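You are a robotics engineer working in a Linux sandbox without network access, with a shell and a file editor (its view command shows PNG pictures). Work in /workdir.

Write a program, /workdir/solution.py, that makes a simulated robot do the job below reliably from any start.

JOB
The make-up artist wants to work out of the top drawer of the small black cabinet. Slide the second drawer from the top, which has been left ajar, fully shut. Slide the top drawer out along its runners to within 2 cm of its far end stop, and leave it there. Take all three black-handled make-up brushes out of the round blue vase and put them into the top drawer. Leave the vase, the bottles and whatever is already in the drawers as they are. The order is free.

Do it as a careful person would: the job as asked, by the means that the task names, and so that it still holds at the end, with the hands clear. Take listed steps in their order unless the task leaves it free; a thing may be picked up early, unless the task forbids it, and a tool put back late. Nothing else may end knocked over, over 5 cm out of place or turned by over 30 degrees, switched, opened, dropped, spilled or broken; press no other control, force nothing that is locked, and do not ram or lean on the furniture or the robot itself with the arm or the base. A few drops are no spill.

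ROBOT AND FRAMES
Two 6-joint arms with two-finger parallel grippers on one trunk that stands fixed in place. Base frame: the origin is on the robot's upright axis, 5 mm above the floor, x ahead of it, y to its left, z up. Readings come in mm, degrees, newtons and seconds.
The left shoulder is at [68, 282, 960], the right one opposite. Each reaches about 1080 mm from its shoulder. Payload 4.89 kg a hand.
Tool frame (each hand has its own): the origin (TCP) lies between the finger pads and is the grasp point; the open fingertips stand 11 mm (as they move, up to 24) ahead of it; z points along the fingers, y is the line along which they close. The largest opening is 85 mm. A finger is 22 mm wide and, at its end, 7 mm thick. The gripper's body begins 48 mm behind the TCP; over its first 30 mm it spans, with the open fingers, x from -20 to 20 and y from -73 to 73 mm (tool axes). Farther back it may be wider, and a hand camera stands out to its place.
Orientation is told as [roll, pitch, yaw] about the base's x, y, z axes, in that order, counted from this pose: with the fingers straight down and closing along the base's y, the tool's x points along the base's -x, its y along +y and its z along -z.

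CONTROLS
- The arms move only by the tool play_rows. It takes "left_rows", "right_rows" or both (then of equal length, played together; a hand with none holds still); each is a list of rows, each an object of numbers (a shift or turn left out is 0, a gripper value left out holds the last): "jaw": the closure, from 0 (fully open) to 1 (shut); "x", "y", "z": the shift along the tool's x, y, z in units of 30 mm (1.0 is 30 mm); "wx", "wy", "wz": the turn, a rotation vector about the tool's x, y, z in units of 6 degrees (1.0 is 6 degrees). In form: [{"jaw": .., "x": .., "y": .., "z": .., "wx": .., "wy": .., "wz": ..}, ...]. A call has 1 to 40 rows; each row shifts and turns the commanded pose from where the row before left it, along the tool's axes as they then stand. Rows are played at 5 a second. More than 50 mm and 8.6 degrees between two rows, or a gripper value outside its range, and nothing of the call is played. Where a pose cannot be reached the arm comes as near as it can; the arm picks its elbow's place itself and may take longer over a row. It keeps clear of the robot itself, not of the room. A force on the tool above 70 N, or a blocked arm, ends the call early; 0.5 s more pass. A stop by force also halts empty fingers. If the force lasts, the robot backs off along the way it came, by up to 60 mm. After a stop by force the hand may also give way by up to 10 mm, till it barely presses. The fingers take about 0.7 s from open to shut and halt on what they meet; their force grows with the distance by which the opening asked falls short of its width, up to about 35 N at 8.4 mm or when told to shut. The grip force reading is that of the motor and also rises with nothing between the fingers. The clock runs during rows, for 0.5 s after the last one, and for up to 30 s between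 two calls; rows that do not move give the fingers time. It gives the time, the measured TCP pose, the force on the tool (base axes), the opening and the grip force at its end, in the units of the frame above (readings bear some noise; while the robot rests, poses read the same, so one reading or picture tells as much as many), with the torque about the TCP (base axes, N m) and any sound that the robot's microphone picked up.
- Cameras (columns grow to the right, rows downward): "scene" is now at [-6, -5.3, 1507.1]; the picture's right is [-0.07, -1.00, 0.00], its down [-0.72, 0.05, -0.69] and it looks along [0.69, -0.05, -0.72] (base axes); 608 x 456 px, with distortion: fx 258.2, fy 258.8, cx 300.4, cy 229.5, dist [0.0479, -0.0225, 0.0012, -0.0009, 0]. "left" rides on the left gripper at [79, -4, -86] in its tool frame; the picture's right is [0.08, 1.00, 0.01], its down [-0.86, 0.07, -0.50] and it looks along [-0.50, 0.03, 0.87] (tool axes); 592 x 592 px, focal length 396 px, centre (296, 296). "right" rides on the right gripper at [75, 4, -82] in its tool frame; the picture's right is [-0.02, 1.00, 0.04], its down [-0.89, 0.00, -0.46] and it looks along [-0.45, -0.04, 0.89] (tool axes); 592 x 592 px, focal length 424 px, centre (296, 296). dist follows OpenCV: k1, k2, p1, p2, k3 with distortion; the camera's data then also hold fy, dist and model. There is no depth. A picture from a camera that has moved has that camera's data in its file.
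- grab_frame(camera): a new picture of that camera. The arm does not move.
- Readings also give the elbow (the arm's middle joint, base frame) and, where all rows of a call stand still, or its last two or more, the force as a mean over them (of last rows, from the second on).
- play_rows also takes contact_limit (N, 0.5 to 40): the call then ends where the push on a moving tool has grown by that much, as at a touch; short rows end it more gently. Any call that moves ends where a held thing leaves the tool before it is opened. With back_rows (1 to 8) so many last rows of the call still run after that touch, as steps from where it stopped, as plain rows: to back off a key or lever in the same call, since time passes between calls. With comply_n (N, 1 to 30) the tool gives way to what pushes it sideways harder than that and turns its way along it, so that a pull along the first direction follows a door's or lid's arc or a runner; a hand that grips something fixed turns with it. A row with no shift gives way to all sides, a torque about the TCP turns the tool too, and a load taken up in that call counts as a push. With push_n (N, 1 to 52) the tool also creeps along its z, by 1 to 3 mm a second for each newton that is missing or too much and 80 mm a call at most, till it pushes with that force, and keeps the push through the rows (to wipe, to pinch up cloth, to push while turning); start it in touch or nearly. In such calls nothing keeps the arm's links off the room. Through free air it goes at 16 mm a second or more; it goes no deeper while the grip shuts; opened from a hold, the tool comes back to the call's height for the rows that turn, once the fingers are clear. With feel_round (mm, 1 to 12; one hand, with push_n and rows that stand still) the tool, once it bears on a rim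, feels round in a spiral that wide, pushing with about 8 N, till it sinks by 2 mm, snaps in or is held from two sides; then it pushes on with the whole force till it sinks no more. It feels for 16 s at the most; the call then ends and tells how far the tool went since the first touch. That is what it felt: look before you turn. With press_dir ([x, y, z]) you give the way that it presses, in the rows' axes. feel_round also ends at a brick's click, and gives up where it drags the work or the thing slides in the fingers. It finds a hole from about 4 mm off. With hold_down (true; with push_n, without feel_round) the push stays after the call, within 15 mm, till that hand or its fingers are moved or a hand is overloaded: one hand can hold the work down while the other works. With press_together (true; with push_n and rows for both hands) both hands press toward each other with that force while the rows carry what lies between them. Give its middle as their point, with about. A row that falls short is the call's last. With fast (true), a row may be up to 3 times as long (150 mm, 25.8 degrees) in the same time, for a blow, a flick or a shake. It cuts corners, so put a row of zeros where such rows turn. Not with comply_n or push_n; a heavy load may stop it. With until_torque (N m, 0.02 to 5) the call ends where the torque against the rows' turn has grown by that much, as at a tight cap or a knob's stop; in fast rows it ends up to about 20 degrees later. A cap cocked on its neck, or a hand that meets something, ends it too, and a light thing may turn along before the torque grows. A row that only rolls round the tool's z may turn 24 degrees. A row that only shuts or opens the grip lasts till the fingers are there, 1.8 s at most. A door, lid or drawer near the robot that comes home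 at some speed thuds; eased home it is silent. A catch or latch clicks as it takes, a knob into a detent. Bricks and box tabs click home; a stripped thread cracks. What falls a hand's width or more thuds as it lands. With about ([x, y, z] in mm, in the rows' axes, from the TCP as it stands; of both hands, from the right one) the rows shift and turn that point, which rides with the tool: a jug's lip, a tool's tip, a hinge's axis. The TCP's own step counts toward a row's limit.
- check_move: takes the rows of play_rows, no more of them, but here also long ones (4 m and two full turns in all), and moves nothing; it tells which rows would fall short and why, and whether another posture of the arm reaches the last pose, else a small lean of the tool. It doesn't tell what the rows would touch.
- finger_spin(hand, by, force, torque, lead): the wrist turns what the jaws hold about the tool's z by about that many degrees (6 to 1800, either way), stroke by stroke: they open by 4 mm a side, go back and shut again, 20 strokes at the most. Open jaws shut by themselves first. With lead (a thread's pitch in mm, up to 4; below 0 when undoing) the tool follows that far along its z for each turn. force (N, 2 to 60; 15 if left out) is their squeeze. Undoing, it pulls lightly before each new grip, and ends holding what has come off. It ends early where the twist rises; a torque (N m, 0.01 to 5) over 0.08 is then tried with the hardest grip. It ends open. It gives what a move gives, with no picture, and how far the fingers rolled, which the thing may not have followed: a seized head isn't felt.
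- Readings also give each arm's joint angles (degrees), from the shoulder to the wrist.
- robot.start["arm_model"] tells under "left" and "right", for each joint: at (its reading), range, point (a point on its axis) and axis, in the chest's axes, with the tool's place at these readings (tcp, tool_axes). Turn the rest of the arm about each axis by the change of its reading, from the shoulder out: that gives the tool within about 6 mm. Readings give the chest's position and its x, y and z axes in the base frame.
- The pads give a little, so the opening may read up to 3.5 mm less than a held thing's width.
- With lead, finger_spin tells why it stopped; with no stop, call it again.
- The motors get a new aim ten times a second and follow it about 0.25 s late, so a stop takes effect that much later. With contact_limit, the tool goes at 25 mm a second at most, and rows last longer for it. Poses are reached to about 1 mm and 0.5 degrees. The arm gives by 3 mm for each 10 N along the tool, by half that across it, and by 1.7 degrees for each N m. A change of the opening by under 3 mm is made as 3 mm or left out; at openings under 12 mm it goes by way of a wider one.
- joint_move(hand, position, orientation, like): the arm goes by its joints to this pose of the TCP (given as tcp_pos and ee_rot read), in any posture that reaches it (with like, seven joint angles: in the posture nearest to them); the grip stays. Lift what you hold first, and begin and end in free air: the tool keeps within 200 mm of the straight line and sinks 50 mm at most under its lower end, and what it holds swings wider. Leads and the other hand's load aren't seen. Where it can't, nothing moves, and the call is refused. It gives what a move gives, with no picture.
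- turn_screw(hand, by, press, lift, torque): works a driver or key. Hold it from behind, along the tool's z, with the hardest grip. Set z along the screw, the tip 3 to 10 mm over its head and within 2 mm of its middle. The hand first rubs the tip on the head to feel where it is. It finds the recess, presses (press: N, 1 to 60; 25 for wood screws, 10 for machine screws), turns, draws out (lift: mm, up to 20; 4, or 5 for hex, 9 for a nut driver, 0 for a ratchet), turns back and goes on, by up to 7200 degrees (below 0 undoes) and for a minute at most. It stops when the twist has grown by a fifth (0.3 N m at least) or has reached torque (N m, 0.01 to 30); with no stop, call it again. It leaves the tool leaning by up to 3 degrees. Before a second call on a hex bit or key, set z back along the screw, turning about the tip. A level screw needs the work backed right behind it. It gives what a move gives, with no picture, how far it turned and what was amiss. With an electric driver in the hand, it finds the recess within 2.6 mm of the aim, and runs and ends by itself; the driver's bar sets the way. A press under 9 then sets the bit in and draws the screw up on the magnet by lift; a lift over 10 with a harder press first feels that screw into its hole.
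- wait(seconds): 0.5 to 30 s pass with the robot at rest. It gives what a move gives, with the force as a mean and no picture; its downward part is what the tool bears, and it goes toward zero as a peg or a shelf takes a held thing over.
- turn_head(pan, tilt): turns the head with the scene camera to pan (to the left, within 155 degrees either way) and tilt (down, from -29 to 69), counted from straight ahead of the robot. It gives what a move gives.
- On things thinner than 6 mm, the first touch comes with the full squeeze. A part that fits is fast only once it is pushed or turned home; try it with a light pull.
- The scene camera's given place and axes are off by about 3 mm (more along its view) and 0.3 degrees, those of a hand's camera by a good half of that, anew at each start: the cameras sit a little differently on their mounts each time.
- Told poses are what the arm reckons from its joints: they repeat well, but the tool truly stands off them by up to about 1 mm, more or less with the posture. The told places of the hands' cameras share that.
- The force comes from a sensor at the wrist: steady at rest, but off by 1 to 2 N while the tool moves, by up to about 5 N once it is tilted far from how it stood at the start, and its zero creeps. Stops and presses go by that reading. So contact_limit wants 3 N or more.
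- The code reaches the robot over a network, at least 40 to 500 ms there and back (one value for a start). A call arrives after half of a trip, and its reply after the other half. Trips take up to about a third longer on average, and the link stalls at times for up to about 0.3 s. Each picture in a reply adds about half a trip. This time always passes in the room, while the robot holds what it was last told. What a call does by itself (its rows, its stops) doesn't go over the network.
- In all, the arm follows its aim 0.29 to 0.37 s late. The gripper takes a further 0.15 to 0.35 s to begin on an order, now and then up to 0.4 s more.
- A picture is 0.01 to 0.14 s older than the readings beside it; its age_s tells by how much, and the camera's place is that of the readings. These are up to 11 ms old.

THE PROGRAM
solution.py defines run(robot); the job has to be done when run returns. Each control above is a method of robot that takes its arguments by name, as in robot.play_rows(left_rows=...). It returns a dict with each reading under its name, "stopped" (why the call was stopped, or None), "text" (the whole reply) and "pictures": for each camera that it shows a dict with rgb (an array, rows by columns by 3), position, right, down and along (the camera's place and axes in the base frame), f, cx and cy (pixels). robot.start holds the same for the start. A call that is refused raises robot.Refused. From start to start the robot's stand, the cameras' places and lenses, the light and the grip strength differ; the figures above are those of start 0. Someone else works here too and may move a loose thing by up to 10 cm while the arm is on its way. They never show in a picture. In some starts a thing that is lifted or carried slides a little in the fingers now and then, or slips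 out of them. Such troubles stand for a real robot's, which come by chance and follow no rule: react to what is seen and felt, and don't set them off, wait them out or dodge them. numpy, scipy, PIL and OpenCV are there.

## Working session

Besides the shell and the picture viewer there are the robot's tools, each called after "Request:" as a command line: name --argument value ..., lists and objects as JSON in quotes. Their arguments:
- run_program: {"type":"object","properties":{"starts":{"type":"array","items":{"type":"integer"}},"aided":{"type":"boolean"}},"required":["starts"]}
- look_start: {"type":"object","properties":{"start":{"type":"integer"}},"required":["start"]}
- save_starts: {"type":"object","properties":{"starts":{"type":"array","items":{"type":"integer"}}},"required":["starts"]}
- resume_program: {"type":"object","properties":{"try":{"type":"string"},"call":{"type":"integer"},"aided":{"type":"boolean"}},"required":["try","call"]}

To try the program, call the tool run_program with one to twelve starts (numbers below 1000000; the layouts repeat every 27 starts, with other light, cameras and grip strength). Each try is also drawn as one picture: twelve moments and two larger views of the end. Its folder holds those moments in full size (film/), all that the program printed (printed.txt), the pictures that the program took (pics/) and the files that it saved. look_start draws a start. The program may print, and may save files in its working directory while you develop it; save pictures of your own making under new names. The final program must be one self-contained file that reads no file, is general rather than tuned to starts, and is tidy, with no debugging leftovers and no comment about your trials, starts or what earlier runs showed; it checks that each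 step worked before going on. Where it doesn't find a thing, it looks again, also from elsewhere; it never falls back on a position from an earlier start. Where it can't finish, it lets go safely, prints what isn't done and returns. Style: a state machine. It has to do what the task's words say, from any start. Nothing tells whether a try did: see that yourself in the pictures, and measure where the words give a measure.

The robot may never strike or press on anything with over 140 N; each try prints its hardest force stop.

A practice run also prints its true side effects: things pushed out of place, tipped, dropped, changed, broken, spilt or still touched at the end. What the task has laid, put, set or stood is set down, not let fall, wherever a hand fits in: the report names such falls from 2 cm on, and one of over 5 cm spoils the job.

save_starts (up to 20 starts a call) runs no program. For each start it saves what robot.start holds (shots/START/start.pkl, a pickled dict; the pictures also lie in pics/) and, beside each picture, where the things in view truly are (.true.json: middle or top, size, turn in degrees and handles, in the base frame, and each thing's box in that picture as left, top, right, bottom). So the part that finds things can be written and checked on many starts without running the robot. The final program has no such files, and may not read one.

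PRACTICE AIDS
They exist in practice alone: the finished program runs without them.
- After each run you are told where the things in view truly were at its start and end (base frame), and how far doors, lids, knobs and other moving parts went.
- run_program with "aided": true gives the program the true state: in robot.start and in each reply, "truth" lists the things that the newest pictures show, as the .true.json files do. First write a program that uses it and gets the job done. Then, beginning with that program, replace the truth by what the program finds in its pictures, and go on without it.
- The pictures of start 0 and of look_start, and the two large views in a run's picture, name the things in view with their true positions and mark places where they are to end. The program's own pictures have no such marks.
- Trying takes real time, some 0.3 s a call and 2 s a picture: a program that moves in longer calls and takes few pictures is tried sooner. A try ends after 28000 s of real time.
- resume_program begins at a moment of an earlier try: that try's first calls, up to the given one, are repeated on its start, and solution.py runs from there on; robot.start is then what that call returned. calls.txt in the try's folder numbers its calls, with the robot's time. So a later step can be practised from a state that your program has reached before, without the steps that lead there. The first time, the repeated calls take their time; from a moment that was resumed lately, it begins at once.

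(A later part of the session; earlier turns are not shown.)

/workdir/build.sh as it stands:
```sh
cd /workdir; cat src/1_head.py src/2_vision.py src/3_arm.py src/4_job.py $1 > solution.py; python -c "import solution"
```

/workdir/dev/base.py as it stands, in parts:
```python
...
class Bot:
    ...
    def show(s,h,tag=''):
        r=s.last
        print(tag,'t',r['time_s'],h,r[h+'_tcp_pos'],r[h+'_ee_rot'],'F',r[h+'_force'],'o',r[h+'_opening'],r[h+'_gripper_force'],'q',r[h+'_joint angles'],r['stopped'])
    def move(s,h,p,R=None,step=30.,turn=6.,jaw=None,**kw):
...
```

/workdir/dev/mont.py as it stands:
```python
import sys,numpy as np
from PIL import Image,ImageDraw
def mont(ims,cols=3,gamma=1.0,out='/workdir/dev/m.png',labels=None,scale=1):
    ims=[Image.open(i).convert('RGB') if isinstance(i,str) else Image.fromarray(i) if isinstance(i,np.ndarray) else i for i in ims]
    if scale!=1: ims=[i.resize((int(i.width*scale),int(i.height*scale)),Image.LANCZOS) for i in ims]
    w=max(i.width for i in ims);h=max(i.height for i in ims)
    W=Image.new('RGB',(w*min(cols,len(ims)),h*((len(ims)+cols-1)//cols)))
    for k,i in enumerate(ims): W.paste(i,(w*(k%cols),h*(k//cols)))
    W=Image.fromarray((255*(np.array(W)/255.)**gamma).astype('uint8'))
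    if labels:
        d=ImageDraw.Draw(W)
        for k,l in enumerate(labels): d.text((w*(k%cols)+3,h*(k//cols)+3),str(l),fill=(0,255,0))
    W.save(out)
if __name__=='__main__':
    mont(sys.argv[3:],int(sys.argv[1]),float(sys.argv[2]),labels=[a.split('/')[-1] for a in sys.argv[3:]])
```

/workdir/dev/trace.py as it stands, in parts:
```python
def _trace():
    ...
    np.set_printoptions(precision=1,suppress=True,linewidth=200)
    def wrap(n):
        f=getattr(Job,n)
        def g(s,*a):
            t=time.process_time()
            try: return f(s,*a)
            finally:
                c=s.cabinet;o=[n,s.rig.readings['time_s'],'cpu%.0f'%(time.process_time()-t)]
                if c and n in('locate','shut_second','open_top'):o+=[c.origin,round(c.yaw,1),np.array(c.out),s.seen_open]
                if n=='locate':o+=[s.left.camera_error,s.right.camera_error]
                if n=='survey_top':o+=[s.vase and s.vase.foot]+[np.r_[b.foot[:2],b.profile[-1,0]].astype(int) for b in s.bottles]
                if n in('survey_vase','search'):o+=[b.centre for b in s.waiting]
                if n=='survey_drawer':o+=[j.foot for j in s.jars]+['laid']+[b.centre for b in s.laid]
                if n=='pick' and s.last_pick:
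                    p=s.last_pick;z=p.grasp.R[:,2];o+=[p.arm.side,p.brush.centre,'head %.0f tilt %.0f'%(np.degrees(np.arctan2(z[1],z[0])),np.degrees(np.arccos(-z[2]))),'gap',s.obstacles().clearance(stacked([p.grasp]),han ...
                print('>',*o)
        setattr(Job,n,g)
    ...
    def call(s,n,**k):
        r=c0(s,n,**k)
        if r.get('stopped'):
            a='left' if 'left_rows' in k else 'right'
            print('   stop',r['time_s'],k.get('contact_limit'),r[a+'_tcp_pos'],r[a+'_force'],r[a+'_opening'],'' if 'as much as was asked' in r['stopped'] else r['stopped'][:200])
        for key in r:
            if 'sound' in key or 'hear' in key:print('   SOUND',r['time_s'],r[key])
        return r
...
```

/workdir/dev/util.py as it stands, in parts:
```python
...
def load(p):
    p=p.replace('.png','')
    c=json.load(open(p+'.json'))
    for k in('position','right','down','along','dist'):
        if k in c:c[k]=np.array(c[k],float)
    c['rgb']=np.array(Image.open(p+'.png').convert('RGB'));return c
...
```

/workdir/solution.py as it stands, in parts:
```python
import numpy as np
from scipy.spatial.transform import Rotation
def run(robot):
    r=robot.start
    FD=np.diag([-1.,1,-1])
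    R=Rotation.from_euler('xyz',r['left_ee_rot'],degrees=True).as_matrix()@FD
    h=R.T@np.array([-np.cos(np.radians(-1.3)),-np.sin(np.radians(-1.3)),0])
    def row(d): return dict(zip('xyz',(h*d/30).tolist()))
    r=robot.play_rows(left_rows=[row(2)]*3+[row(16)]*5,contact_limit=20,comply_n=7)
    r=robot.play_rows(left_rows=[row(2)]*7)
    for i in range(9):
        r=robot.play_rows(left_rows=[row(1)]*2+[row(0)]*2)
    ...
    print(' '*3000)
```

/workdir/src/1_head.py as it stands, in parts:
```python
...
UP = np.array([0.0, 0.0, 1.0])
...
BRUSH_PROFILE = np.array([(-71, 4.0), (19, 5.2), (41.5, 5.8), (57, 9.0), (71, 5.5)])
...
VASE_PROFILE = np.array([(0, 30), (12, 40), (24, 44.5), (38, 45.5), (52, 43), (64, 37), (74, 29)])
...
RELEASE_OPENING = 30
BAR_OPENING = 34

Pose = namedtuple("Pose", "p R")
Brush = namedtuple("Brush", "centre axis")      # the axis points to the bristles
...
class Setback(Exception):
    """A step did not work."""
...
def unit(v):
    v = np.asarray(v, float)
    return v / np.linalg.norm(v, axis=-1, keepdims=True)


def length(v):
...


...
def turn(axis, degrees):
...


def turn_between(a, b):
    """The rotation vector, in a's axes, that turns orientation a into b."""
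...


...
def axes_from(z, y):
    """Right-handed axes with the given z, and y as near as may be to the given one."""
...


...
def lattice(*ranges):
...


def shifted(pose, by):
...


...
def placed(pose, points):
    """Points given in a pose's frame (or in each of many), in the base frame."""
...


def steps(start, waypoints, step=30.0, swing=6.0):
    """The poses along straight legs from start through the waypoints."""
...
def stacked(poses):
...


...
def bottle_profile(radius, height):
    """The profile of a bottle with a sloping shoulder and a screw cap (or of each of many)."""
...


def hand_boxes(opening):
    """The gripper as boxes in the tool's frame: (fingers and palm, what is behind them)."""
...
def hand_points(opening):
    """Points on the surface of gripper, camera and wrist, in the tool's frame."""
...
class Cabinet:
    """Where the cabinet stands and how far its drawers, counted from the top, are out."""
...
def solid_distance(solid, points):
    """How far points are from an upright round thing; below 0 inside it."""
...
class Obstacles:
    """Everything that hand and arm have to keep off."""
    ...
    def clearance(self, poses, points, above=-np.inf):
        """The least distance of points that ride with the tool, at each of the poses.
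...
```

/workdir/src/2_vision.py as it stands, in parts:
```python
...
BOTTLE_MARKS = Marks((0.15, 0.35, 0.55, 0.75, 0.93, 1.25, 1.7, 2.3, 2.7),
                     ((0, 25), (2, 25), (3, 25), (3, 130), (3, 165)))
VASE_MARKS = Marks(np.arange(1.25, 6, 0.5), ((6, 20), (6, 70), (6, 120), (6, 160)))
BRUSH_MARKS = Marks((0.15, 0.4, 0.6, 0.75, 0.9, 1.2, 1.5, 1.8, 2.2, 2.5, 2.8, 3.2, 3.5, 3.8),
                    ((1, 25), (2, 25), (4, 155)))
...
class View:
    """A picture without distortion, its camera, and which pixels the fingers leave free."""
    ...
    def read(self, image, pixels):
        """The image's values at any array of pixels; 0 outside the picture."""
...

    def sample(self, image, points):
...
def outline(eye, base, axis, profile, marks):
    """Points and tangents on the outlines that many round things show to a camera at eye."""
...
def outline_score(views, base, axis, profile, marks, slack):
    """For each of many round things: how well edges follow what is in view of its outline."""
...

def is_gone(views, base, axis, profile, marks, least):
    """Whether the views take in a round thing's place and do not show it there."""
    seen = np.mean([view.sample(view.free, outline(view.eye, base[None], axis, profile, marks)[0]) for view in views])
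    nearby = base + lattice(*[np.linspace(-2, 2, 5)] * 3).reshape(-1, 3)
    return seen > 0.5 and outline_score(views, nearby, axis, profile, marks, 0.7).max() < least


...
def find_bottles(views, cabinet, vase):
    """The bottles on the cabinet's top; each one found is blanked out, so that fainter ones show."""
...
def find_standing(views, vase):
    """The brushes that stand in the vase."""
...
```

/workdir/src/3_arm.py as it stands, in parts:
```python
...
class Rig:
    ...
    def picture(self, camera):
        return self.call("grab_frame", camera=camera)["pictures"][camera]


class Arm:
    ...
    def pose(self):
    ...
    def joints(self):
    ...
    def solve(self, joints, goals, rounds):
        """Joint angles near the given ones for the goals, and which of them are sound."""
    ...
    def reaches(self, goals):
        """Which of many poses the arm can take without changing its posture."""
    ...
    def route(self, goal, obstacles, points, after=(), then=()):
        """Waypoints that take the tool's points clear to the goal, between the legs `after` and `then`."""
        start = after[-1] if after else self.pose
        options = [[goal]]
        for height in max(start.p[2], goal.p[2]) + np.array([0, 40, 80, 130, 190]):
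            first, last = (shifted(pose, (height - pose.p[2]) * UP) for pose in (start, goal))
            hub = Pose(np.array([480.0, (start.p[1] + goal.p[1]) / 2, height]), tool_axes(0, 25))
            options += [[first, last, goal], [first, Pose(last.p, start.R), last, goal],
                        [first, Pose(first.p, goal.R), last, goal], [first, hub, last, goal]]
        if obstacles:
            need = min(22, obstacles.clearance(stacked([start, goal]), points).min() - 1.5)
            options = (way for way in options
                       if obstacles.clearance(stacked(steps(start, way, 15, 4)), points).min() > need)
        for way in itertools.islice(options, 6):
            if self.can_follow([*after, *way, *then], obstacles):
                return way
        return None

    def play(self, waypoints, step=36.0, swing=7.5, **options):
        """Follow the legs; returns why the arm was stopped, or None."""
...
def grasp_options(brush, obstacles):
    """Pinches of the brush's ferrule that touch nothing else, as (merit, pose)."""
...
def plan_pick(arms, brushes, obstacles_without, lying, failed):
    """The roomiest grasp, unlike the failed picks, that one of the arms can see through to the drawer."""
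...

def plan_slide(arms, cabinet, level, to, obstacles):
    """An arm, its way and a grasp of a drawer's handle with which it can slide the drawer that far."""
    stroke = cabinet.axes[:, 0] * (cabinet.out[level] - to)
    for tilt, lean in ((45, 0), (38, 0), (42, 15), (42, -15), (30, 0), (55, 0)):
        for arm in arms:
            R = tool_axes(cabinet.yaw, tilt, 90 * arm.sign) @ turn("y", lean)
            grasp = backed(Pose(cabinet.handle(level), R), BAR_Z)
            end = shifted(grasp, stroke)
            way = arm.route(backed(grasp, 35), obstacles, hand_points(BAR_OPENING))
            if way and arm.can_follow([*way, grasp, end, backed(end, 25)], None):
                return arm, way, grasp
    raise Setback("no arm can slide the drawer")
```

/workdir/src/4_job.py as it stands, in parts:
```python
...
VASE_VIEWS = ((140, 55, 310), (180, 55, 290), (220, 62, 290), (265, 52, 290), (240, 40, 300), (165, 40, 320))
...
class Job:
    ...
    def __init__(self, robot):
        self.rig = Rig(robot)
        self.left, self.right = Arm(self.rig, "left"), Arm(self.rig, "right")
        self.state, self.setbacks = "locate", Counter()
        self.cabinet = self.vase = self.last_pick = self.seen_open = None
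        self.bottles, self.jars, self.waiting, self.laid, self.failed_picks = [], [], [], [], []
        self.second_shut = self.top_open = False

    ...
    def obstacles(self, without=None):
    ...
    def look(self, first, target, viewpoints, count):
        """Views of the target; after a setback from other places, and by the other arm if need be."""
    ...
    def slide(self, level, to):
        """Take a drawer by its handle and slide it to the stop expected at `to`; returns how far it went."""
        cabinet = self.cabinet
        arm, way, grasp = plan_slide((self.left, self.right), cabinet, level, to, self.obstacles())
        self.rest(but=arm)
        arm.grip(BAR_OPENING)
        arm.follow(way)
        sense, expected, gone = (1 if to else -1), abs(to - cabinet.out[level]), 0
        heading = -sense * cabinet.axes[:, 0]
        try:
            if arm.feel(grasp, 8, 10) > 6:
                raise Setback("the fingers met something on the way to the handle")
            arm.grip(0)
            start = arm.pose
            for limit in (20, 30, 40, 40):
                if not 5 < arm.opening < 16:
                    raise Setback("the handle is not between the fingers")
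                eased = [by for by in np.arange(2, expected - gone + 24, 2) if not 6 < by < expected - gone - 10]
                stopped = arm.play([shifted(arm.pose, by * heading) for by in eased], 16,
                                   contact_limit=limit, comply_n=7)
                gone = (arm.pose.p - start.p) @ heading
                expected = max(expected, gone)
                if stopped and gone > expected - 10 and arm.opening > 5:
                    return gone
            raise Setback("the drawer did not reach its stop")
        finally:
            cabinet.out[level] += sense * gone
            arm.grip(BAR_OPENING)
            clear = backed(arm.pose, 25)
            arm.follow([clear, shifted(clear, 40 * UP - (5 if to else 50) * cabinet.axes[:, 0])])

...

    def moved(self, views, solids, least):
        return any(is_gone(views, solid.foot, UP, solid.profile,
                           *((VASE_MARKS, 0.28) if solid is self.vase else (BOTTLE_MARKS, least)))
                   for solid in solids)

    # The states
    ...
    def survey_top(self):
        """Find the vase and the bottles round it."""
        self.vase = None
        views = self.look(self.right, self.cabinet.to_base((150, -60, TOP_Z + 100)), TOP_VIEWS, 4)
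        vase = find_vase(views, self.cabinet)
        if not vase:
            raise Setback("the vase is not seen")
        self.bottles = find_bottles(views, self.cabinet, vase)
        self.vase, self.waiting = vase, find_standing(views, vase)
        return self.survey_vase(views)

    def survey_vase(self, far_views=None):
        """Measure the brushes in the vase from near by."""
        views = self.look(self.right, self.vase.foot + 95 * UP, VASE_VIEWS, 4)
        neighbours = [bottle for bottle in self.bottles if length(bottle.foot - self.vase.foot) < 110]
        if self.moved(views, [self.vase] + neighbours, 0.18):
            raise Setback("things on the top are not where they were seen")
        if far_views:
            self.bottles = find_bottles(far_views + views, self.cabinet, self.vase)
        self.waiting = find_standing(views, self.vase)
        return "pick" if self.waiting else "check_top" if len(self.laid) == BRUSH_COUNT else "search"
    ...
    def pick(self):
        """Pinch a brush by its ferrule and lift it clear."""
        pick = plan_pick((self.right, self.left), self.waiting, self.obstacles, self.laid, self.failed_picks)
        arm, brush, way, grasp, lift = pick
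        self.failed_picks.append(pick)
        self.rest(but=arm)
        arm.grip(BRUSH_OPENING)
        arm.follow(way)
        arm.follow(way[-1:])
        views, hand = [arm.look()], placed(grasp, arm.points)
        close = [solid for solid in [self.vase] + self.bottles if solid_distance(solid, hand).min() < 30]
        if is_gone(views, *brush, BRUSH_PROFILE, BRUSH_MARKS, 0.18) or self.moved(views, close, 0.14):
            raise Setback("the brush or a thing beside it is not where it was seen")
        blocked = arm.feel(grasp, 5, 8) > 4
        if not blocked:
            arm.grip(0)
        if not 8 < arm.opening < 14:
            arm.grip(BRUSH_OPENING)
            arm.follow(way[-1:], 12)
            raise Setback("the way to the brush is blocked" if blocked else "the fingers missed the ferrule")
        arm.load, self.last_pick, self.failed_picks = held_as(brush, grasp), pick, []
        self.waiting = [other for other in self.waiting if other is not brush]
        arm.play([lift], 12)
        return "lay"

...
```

```bash
cd /workdir && cat dev/lib.py; ls dev shots; cat dev/util.py | head -40; ls runs/012_start60/pics | head -100 | tr '\n' ' '; grep -n . runs/012_start60/calls.txt | awk '{print $2,$4}' | awk '$1>240 && $1<265' | tr '\n' ';'
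```

```text
import sys,time
sys.path.insert(0,'/workdir/dev')
from util import *
cv2.setNumThreads(1)
for f in ('1_head','2_vision','3_arm'): exec(compile(open(f'/workdir/src/{f}.py').read(),f'/workdir/src/{f}.py','exec'))
RUNS=sorted(glob.glob('/workdir/runs/00[89]_*'))
def sets(r,tag):
    out=[]
    for f in sorted(glob.glob(f'{r}/set*_{tag}.pkl')):
        d=loadset(f);d['V']=[View(p,fi) for p,fi in d['views']];d['f']=f;out.append(d)
    return out
def tcab(r):
    T=pickle.load(open(glob.glob(r+'/set00*')[0],'rb'))['T']
    t=T['black cabinet top drawer'];t2=T['black cabinet second drawer']
    a=np.array(t['centre'])-t2['handles'][0]
    c=Cabinet(t['handles'][0],np.degrees(np.arctan2(a[1],a[0])));c.out[1]=t2['now'];return c
def tb(t): return Brush(np.array(t['centre']),direction(t['yaw'],90-t['tilt']))
def pmap(f,xs):
    import multiprocessing as mp
    with mp.get_context('fork').Pool(2) as p: return p.map(f,xs,1)
def fpose(F):
    P=F[0].reshape(2,2,2,3);Q=F[13].reshape(2,2,2,3)
    R=np.stack([unit(P[1,0,0]-P[0,0,0]),unit(P[0,1,0]-P[0,0,0]),unit(P[0,0,1]-P[0,0,0])],1)
    return Pose(F[-1].mean(0)+66.5*R[:,2],R)
def mount(p,F):
    q=fpose(F);return q.R.T@(p['position']-q.p)
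CAL=pickle.load(open('/workdir/dev/cal.pkl','rb')) if os.path.exists('/workdir/dev/cal.pkl') else {}
_sets=sets
def sets(r,tag,cal=True):
    out=_sets(r,tag)
    for d in out:
        for k,(p,F) in enumerate(d['views']):
            if cal and (r,p['f']) in CAL and len(F): d['V'][k]=View({**p,'position':p['position']+fpose(F).R@CAL[r,p['f']]},F)
    return out
dev:
aided.py
base.py
cal.pkl
dbg.py
e1.py
e2.py
e3.py
g1.py
k1.py
lib.py
m.png
m2.png
mont.py
prof.py
show.py
sum.sh
summ.py
t.py
t_bot.py
t_br.py
t_cab.py
t_cal.py
t_near.py
trace.py
truth.py
util.py
v.py

shots:
0
1
10
11
12
13
2
27
28
29
3
30
31
32
33
34
35
36
37
38
39
4
40
5
54
55
57
6
66
7
8
84
9
93
import numpy as np,json,cv2,glob,os,pickle
from PIL import Image
from mont import mont
np.set_printoptions(precision=1,suppress=True,linewidth=200)
def load(p):
    p=p.replace('.png','')
    c=json.load(open(p+'.json'))
    for k in('position','right','down','along','dist'):
        if k in c:c[k]=np.array(c[k],float)
    c['rgb']=np.array(Image.open(p+'.png').convert('RGB'));return c
def proj(c,P):
    q=(np.asarray(P,float)-c['position'])@np.array([c['right'],c['down'],c['along']]).T
    x,y=q[...,0]/q[...,2],q[...,1]/q[...,2]
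    if 'dist' in c:
        k1,k2,p1,p2,k3=c['dist'];r=x*x+y*y;g=1+k1*r+k2*r*r+k3*r**3
        x,y=x*g+2*p1*x*y+p2*(r+2*x*x),y*g+p1*(r+2*y*y)+2*p2*x*y
    return np.stack([c['cx']+c['f']*x,c['cy']+c.get('fy',c['f'])*y],-1)
def ortho(c,o,u,v,ur,vr,res):
    U,V=np.meshgrid(np.arange(ur[0],ur[1],res),np.arange(vr[0],vr[1],res))
    P=np.array(o,float)+U[...,None]*np.array(u,float)+V[...,None]*np.array(v,float)
    m=proj(c,P).astype('f4')
    return cv2.remap(c['rgb'],m[...,0],m[...,1],cv2.INTER_CUBIC)
def grid(im,ur,vr,res,step=10):
    im=im.copy()
    for u in range(int(np.ceil(ur[0]/step))*step,int(ur[1]),step):
        for v in range(int(np.ceil(vr[0]/step))*step,int(vr[1]),step):
            cv2.circle(im,(int((u-ur[0])/res),int((v-vr[0])/res)),1,(255,0,0) if u and v else (0,255,0),-1)
    for u in range(int(np.ceil(ur[0]/step/2))*step*2,int(ur[1]),step*2):cv2.putText(im,str(u),(int((u-ur[0])/res)-6,10),0,.35,(0,255,0))
    for v in range(int(np.ceil(vr[0]/step/2))*step*2,int(vr[1]),step*2):cv2.putText(im,str(v),(0,int((v-vr[0])/res)+4),0,.35,(0,255,0))
    return im
def loadset(p):
    d=pickle.load(open(p,'rb'))
    for pic,_ in d['views']: pic['rgb']=cv2.imdecode(pic['rgb'],1)
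    return d
000_left.json 000_left.png 000_right.json 000_right.png 000_scene.json 000_scene.png 007_scene.json 007_scene.png 008_left.json 008_left.png 012_left.json 012_left.png 013_right.json 013_right.png 018_right.json 018_right.png 025_left.json 025_left.png 029_left.json 029_left.png 034_left.json 034_left.png 052_left.json 052_left.png 067_scene.json 067_scene.png 072_right.json 072_right.png 076_right.json 076_right.png 081_right.json 081_right.png 085_right.json 085_right.png 090_right.json 090_right.png 095_right.json 095_right.png 100_right.json 100_right.png 105_right.json 105_right.png 109_right.json 109_right.png 114_right.json 114_right.png 118_right.json 118_right.png 123_right.json 123_right.png 127_right.json 127_right.png 132_right.json 132_right.png 136_right.json 136_right.png 141_right.json 141_right.png 145_right.json 145_right.png 150_right.json 150_right.png 154_right.json 154_right.png 163_right.json 163_right.png 180_right.json 180_right.png 185_right.json 185_right.png 189_right.json 189_right.png 193_right.json 193_right.png 197_right.json 197_right.png 202_right.json 202_right.png 206_right.json 206_right.png 214_right.json 214_right.png 231_right.json 231_right.png 235_right.json 235_right.png 239_right.json 239_right.png 243_right.json 243_right.png 247_right.json 247_right.png 252_right.json 252_right.png 256_right.json 256_right.png 263_right.json 263_right.png 280_right.json 280_right.png 240.3 check_move;243.4 play_rows;244.5 wait;244.7 grab_frame;246.5 check_move;247.0 check_move;248.8 play_rows;253.0 play_rows;253.9 play_rows;255.1 wait;255.2 grab_frame;258.8 play_rows;260.4 play_rows;262.8 play_rows;263.9 wait;264.4 check_move;
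```

Request:
save_starts --starts '[60]'

```text
shots/60: start.pkl, pics/000_scene.true.json, pics/000_right.true.json, pics/000_left.true.json
```

```bash
cd /workdir
cat > dev/fake.py <<'EOF'
from lib import *
class Fake:
    class Refused(Exception): pass
    def __init__(s,n): s.start=pickle.load(open(f'/workdir/shots/{n}/start.pkl','rb'))
    def check_move(s,**k): return {'text':'ok'}
def put(arm,pose):
    j=arm.joints[None]
    for q in steps(arm.pose,[pose]): j,ok=arm.solve(j,q,4)
    full=np.zeros(7);full[arm.used]=j[0]
    r=arm.rig.readings;r[arm.side+'_joint angles']=full;r[arm.side+'_tcp_pos']=pose.p
    r[arm.side+'_ee_rot']=Rotation.from_matrix(pose.R@FINGERS_DOWN).as_euler('xyz',degrees=True)
def pose_of(rig,side,pic):
    st=rig.robot.start;p0=st['pictures'][side]
    R0=turn('xyz',st[side+'_ee_rot'])@FINGERS_DOWN;t0=np.array(st[side+'_tcp_pos'])
    C0=axes_from(p0['along'],p0['down']);C=axes_from(pic['along'],pic['down'])
    R=C@C0.T@R0
    return Pose(pic['position']-R@R0.T@(p0['position']-t0),R)
def view_of(rig,side,path,err,opening=85):
    pic=load(path);q=pose_of(rig,side,pic)
    F=[placed(q,lattice(*b).reshape(-1,3)) for b in hand_boxes(opening)[0]]
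    return View({**pic,'position':pic['position']+q.R@np.array(err)},F)
def ht(R):
    z=R[:,2];return 'head %.0f tilt %.0f'%(np.degrees(np.arctan2(z[1],z[0])),np.degrees(np.arccos(-z[2])))
EOF
cat > dev/t60.py <<'EOF'
from fake import *
rig=Rig(Fake(60));L,R=Arm(rig,'left'),Arm(rig,'right')
put(L,L.rest);put(R,pose_of(rig,'right',load('/workdir/runs/012_start60/pics/206_right.png')))
c=Cabinet([624.3,155,761.8],6.6);c.out[0]=299.5
vase=Solid(np.array([766.9,23.2,862.8]),VASE_PROFILE)
B=[[717,121,148,20],[696,1,124,20],[965,11,154,20],[828,146,238,25],[853,17,245,25],[1010,100,298,25],[959,267,270,25],[700,274,210,24],[940,145,206,24],[910,64,142,20]]
bot=[Solid(np.array([b[0],b[1],862.8]),bottle_profile(np.float64(b[3]),np.float64(b[2]))) for b in B]
jar=Solid(np.array([581.8,149.3,660.8]),np.array([(0,38),(105,38)]))
def br(p):
    d=unit(np.r_[np.array(p[:2])-vase.foot[:2],0]);return Brush(np.array(p),unit(UP+d*.158))
W=[br([774.3,44.3,937]),br([746.5,17.8,937.3])]
ob=lambda w=None:Obstacles(c,bot+[jar,vase],[b for b in W if b is not w])
opts=[(m,b,p) for b in W for m,p in grasp_options(b,ob(b))]
opts.sort(key=lambda o:-o[0])
P=stacked([o[2] for o in opts])
rr={a.side:(a.reaches(P),a.reaches(shifted(P,130*UP))) for a in(L,R)}
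for i,(m,b,p) in enumerate(opts[:60]):
    print(round(m,1),b.centre,ht(p.R),'gap',ob(b).clearance(stacked([p]),hand_points(22)),[(int(x[i]),int(y[i])) for x,y in rr.values()])
pk=plan_pick((R,L),W,ob,[],[])
print(pk.arm.side,pk.brush.centre,ht(pk.grasp.R))
EOF
cd dev && python t60.py
```

```text
10.3 [746.5  17.8 937.3] head 112 tilt 74 gap [9.5] [(0, 0), (0, 0)]
10.3 [746.5  17.8 937.3] head 110 tilt 59 gap [10.9] [(0, 0), (0, 0)]
10.1 [746.5  17.8 937.3] head 112 tilt 74 gap [10.3] [(0, 0), (0, 0)]
9.7 [746.5  17.8 937.3] head 103 tilt 75 gap [8.9] [(0, 0), (0, 0)]
9.5 [746.5  17.8 937.3] head 103 tilt 75 gap [9.7] [(0, 0), (0, 0)]
9.4 [746.5  17.8 937.3] head 110 tilt 59 gap [9.] [(0, 0), (0, 0)]
8.6 [746.5  17.8 937.3] head 122 tilt 72 gap [7.8] [(0, 0), (0, 0)]
8.4 [746.5  17.8 937.3] head 107 tilt 49 gap [8.8] [(0, 0), (0, 0)]
8.1 [746.5  17.8 937.3] head 122 tilt 72 gap [8.3] [(0, 0), (0, 0)]
7.8 [746.5  17.8 937.3] head 107 tilt 49 gap [9.2] [(0, 0), (0, 0)]
7.0 [746.5  17.8 937.3] head 100 tilt 60 gap [6.6] [(0, 0), (0, 0)]
6.8 [746.5  17.8 937.3] head 120 tilt 57 gap [6.4] [(0, 0), (0, 0)]
6.4 [746.5  17.8 937.3] head 120 tilt 57 gap [7.] [(0, 0), (0, 0)]
6.0 [746.5  17.8 937.3] head 117 tilt 47 gap [6.4] [(0, 0), (0, 0)]
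5.7 [746.5  17.8 937.3] head 100 tilt 60 gap [6.3] [(0, 0), (0, 0)]
5.7 [746.5  17.8 937.3] head 117 tilt 47 gap [7.1] [(0, 0), (0, 0)]
5.5 [746.5  17.8 937.3] head 115 tilt 40 gap [6.5] [(0, 0), (0, 0)]
5.2 [746.5  17.8 937.3] head 115 tilt 40 gap [7.2] [(0, 0), (0, 0)]
4.4 [746.5  17.8 937.3] head 105 tilt 41 gap [6.5] [(0, 0), (0, 0)]
3.2 [746.5  17.8 937.3] head 105 tilt 41 gap [4.2] [(0, 0), (0, 0)]
2.7 [746.5  17.8 937.3] head 95 tilt 43 gap [4.7] [(0, 0), (0, 0)]
1.6 [746.5  17.8 937.3] head 97 tilt 51 gap [3.] [(0, 0), (0, 0)]
1.0 [774.3  44.3 937. ] head -57 tilt 47 gap [3.1] [(1, 1), (1, 0)]
0.9 [746.5  17.8 937.3] head 97 tilt 51 gap [1.3] [(0, 0), (0, 0)]
0.8 [746.5  17.8 937.3] head 88 tilt 52 gap [2.2] [(0, 0), (0, 0)]
-0.2 [774.3  44.3 937. ] head -57 tilt 47 gap [1.5] [(1, 1), (1, 0)]
-0.3 [774.3  44.3 937. ] head -48 tilt 46 gap [2.1] [(1, 1), (1, 1)]
-0.8 [746.5  17.8 937.3] head -49 tilt 54 gap [0.6] [(1, 1), (1, 1)]
-1.1 [774.3  44.3 937. ] head -39 tilt 44 gap [1.9] [(1, 1), (1, 1)]
-1.8 [774.3  44.3 937. ] head 34 tilt 34 gap [0.3] [(1, 1), (1, 1)]
right [774.3  44.3 937. ] head -48 tilt 46
```

```bash
cd /workdir/dev && cat >> t60.py <<'EOF'
print(R.limits.T,R.joints,L.limits.T)
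def reaches(self, goals):
    start, joints = self.pose, np.tile(self.joints, (len(goals.p), 1))
    w = turn_between(start.R, goals.R)
    for t in np.linspace(0.05, 1, 20):
        on_way = Pose(start.p + t * (goals.p - start.p), start.R @ Rotation.from_rotvec(t * w).as_matrix())
        joints, _ = self.solve(joints, on_way, 1)
    return self.solve(joints, goals, 5)
print(ht(R.pose.R))
j,ok=reaches(R,P);print(np.c_[j,ok][[0,1,3,7,16,24,26]])
put(R,R.rest);print(R.joints)
j,ok=reaches(R,P);print(np.c_[j,ok][[0,1,3,7,16,24,26]])
EOF
python t60.py | tail -22
```

```text
-1.1 [774.3  44.3 937. ] head -39 tilt 44 gap [1.9] [(1, 1), (1, 1)]
-1.8 [774.3  44.3 937. ] head 34 tilt 34 gap [0.3] [(1, 1), (1, 1)]
right [774.3  44.3 937. ] head -48 tilt 46
[[-170.  -95.    2.  -66. -170. -175.]
 [ 170.  112.  164.  273.  170.  175.]] [-1.9 48.6 38.2 62.1 43.8 61.2] [[-170.  -95.    2.  -66. -170. -175.]
 [ 170.  112.  164.  273.  170.  175.]]
head 110 tilt 51
[[  5.3  54.4  51.1  60.5  23.5 213.3   0. ]
 [  7.   47.1  60.4  87.5  33.4 236.2   0. ]
 [  4.5  47.2  69.5  89.   16.8 231.9   0. ]
 [  8.8  44.6  62.8  97.7  41.7 245.4   0. ]
 [ 11.3  47.   53.6  89.6  51.7 239.3   0. ]
 [  8.2  38.2  81.4 132.5  39.1 275.3   0. ]
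 [ 36.6  55.6  43.9 104.8 135.5  70.8   1. ]]
[-26.5 -24.5 107.9  83.4  90.  -26.5]
[[   5.3   54.4   51.1   60.5   23.5 -146.7    1. ]
 [   7.    47.1   60.4   87.5   33.4 -123.8    1. ]
 [   4.5   47.2   69.5   89.    16.8 -128.1    1. ]
 [   8.8   44.6   62.8   97.7   41.7 -114.6    1. ]
 [  11.3   47.    53.6   89.6   51.7 -120.7    1. ]
 [   8.2   38.2   81.4  132.5   39.1  -84.7    1. ]
 [  36.6   55.6   43.9  104.8  135.5   70.8    1. ]]
```

```bash
cd /workdir && python - <<'EOF'
import re
def sub(f,a,b):
    s=open(f).read();assert s.count(a)==1,(f,a,s.count(a));open(f,'w').write(s.replace(a,b))
H,V,A,J=['src/'+x+'.py' for x in('1_head','2_vision','3_arm','4_job')]
sub(H,"BAR_OPENING = 34\n","BAR_OPENING = 34\nCATCH_PULL = 26         # the arm gives, so a pull this long on a held drawer comes to about 60 N\n")
sub(A,"""            joints, _ = self.solve(joints, on_way, 1)
        return""","""            joints, _ = self.solve(joints, on_way, 1)
        joints[:, 5] = (joints[:, 5] + 180) % 360 - 180
        return""")
sub(A,"itertools.islice(options, 6)","itertools.islice(options, 12)")
sub(A,'''def plan_slide(arms, cabinet, level, to, obstacles):''','''def plan_slide(arms, cabinet, level, to, obstacles, attempt):''')
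sub(A,'''    for tilt, lean in ((45, 0), (38, 0), (42, 15), (42, -15), (30, 0), (55, 0)):''','''    for tilt, lean in np.roll([(45, 0), (38, 0), (30, 0), (42, 15), (42, -15), (55, 0)], -attempt, 0):''')
sub(V,'''def is_gone(views, base, axis, profile, marks, least):
    """Whether the views take in a round thing's place and do not show it there."""
    seen = np.mean([view.sample(view.free, outline(view.eye, base[None], axis, profile, marks)[0]) for view in views])
    nearby = base + lattice(*[np.linspace(-2, 2, 5)] * 3).reshape(-1, 3)
    return seen > 0.5 and outline_score(views, nearby, axis, profile, marks, 0.7).max() < least
''','''def presence(views, base, axis, profile, marks):
    """How well the views show a round thing at its place; NaN if they do not take that place in."""
    seen = np.mean([view.sample(view.free, outline(view.eye, base[None], axis, profile, marks)[0])
                    for view in views])
    nearby = base + lattice(*[np.linspace(-2, 2, 5)] * 3).reshape(-1, 3)
    return outline_score(views, nearby, axis, profile, marks, 0.7).max() if seen > 0.5 else np.nan
''')
sub(J,'''        self.bottles, self.jars, self.waiting, self.laid, self.failed_picks = [], [], [], [], []
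''','''        self.bottles, self.jars, self.watched, self.far_views = [], [], [], []
        self.waiting, self.laid, self.failed_picks = [], [], []
''')
sub(J,'''        arm, way, grasp = plan_slide((self.left, self.right), cabinet, level, to, self.obstacles())
''','''        arm, way, grasp = plan_slide((self.left, self.right), cabinet, level, to, self.obstacles(),
                                     self.setbacks[self.state])
''')
sub(J,'''                eased = [by for by in np.arange(2, expected - gone + 24, 2) if not 6 < by < expected - gone - 10]
                stopped = arm.play([shifted(arm.pose, by * heading) for by in eased], 16,
                                   contact_limit=limit, comply_n=7)
                gone = (arm.pose.p - start.p) @ heading
                expected = max(expected, gone)
                if stopped and gone > expected - 10 and arm.opening > 5:
                    return gone
''','''                left = max(expected - (arm.pose.p - start.p) @ heading, 0)
                eased = [by for by in np.arange(2, left + 24, 2) if not 6 < by < left - 10]
                stopped = arm.play([shifted(arm.pose, by * heading) for by in eased], 16,
                                   contact_limit=limit, comply_n=7)
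                gone = (arm.pose.p - start.p) @ heading
                if stopped and gone > expected - (10 if limit < 40 else 30) and arm.opening > 5:
                    return gone
                if stopped and to and cabinet.out[level] + gone < 10:       # its catch holds the drawer shut
                    arm.play([shifted(arm.pose, CATCH_PULL * heading)], 2)
''')
sub(J,'''    def moved(self, views, solids, least):
        return any(is_gone(views, solid.foot, UP, solid.profile,
                           *((VASE_MARKS, 0.28) if solid is self.vase else (BOTTLE_MARKS, least)))
                   for solid in solids)
''','''    def moved(self, views, bottles, least):
        """Whether the vase or one of the bottles is missing from its place."""
        return (presence(views, self.vase.foot, UP, VASE_PROFILE, VASE_MARKS) < 0.28
                or any(presence(views, foot, UP, profile, BOTTLE_MARKS) < least for foot, profile in bottles))
''')
sub(J,'''        self.vase, self.waiting = vase, find_standing(views, vase)
        return self.survey_vase(views)

    def survey_vase(self, far_views=None):
        """Measure the brushes in the vase from near by."""
        views = self.look(self.right, self.vase.foot + 95 * UP, VASE_VIEWS, 4)
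        neighbours = [bottle for bottle in self.bottles if length(bottle.foot - self.vase.foot) < 110]
        if self.moved(views, [self.vase] + neighbours, 0.18):
            raise Setback("things on the top are not where they were seen")
        if far_views:
            self.bottles = find_bottles(far_views + views, self.cabinet, self.vase)
''','''        self.vase, self.waiting, self.far_views = vase, find_standing(views, vase), views
        return "survey_vase"

    def survey_vase(self):
        """Measure the brushes in the vase, and the bottles next to it, from near by."""
        views = self.look(self.right, self.vase.foot + 95 * UP, VASE_VIEWS, 4)
        if self.far_views:
            self.bottles, self.far_views = find_bottles(self.far_views + views, self.cabinet, self.vase), []
            self.watched = [bottle for bottle in self.bottles if length(bottle.foot - self.vase.foot) < 150
                            and presence(views, bottle.foot, UP, bottle.profile, BOTTLE_MARKS) > 0.3]
        if self.moved(views, self.watched, 0.18):
            raise Setback("things on the top are not where they were seen")
''')
sub(J,'''        close = [solid for solid in [self.vase] + self.bottles if solid_distance(solid, hand).min() < 30]
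        if is_gone(views, *brush, BRUSH_PROFILE, BRUSH_MARKS, 0.18) or self.moved(views, close, 0.14):
''','''        close = [bottle for bottle in self.watched if solid_distance(bottle, hand).min() < 30]
        if presence(views, *brush, BRUSH_PROFILE, BRUSH_MARKS) < 0.18 or self.moved(views, close, 0.14):
''')
T='dev/trace.py'
sub(T,"""                if n=='survey_top':o+=[s.vase and s.vase.foot]+[np.r_[b.foot[:2],b.profile[-1,0]].astype(int) for b in s.bottles]
""","""                if n=='survey_vase' and far:o+=[s.vase and s.vase.foot]+[np.r_[b.foot[:2],b.profile[-1,0],any(b is w for w in s.watched)].astype(int) for b in s.bottles]
                if PR:o+=['pres']+PR;PR.clear()
""")
sub(T,"            t=time.process_time()\n","            t=time.process_time();far=bool(s.far_views)\n")
sub(T,"    def wrap(n):","""    global presence
    PR=[];p0=presence
    def presence(*a):
        x=p0(*a);PR.append('%s%.2f'%({id(VASE_MARKS):'v',id(BRUSH_MARKS):'b'}.get(id(a[-1]),''),x));return x
    def wrap(n):""")
EOF
sh build.sh dev/trace.py; cd dev; python t60.py | sed -n 31p
```

```text
right [746.5  17.8 937.3] head 112 tilt 74
```

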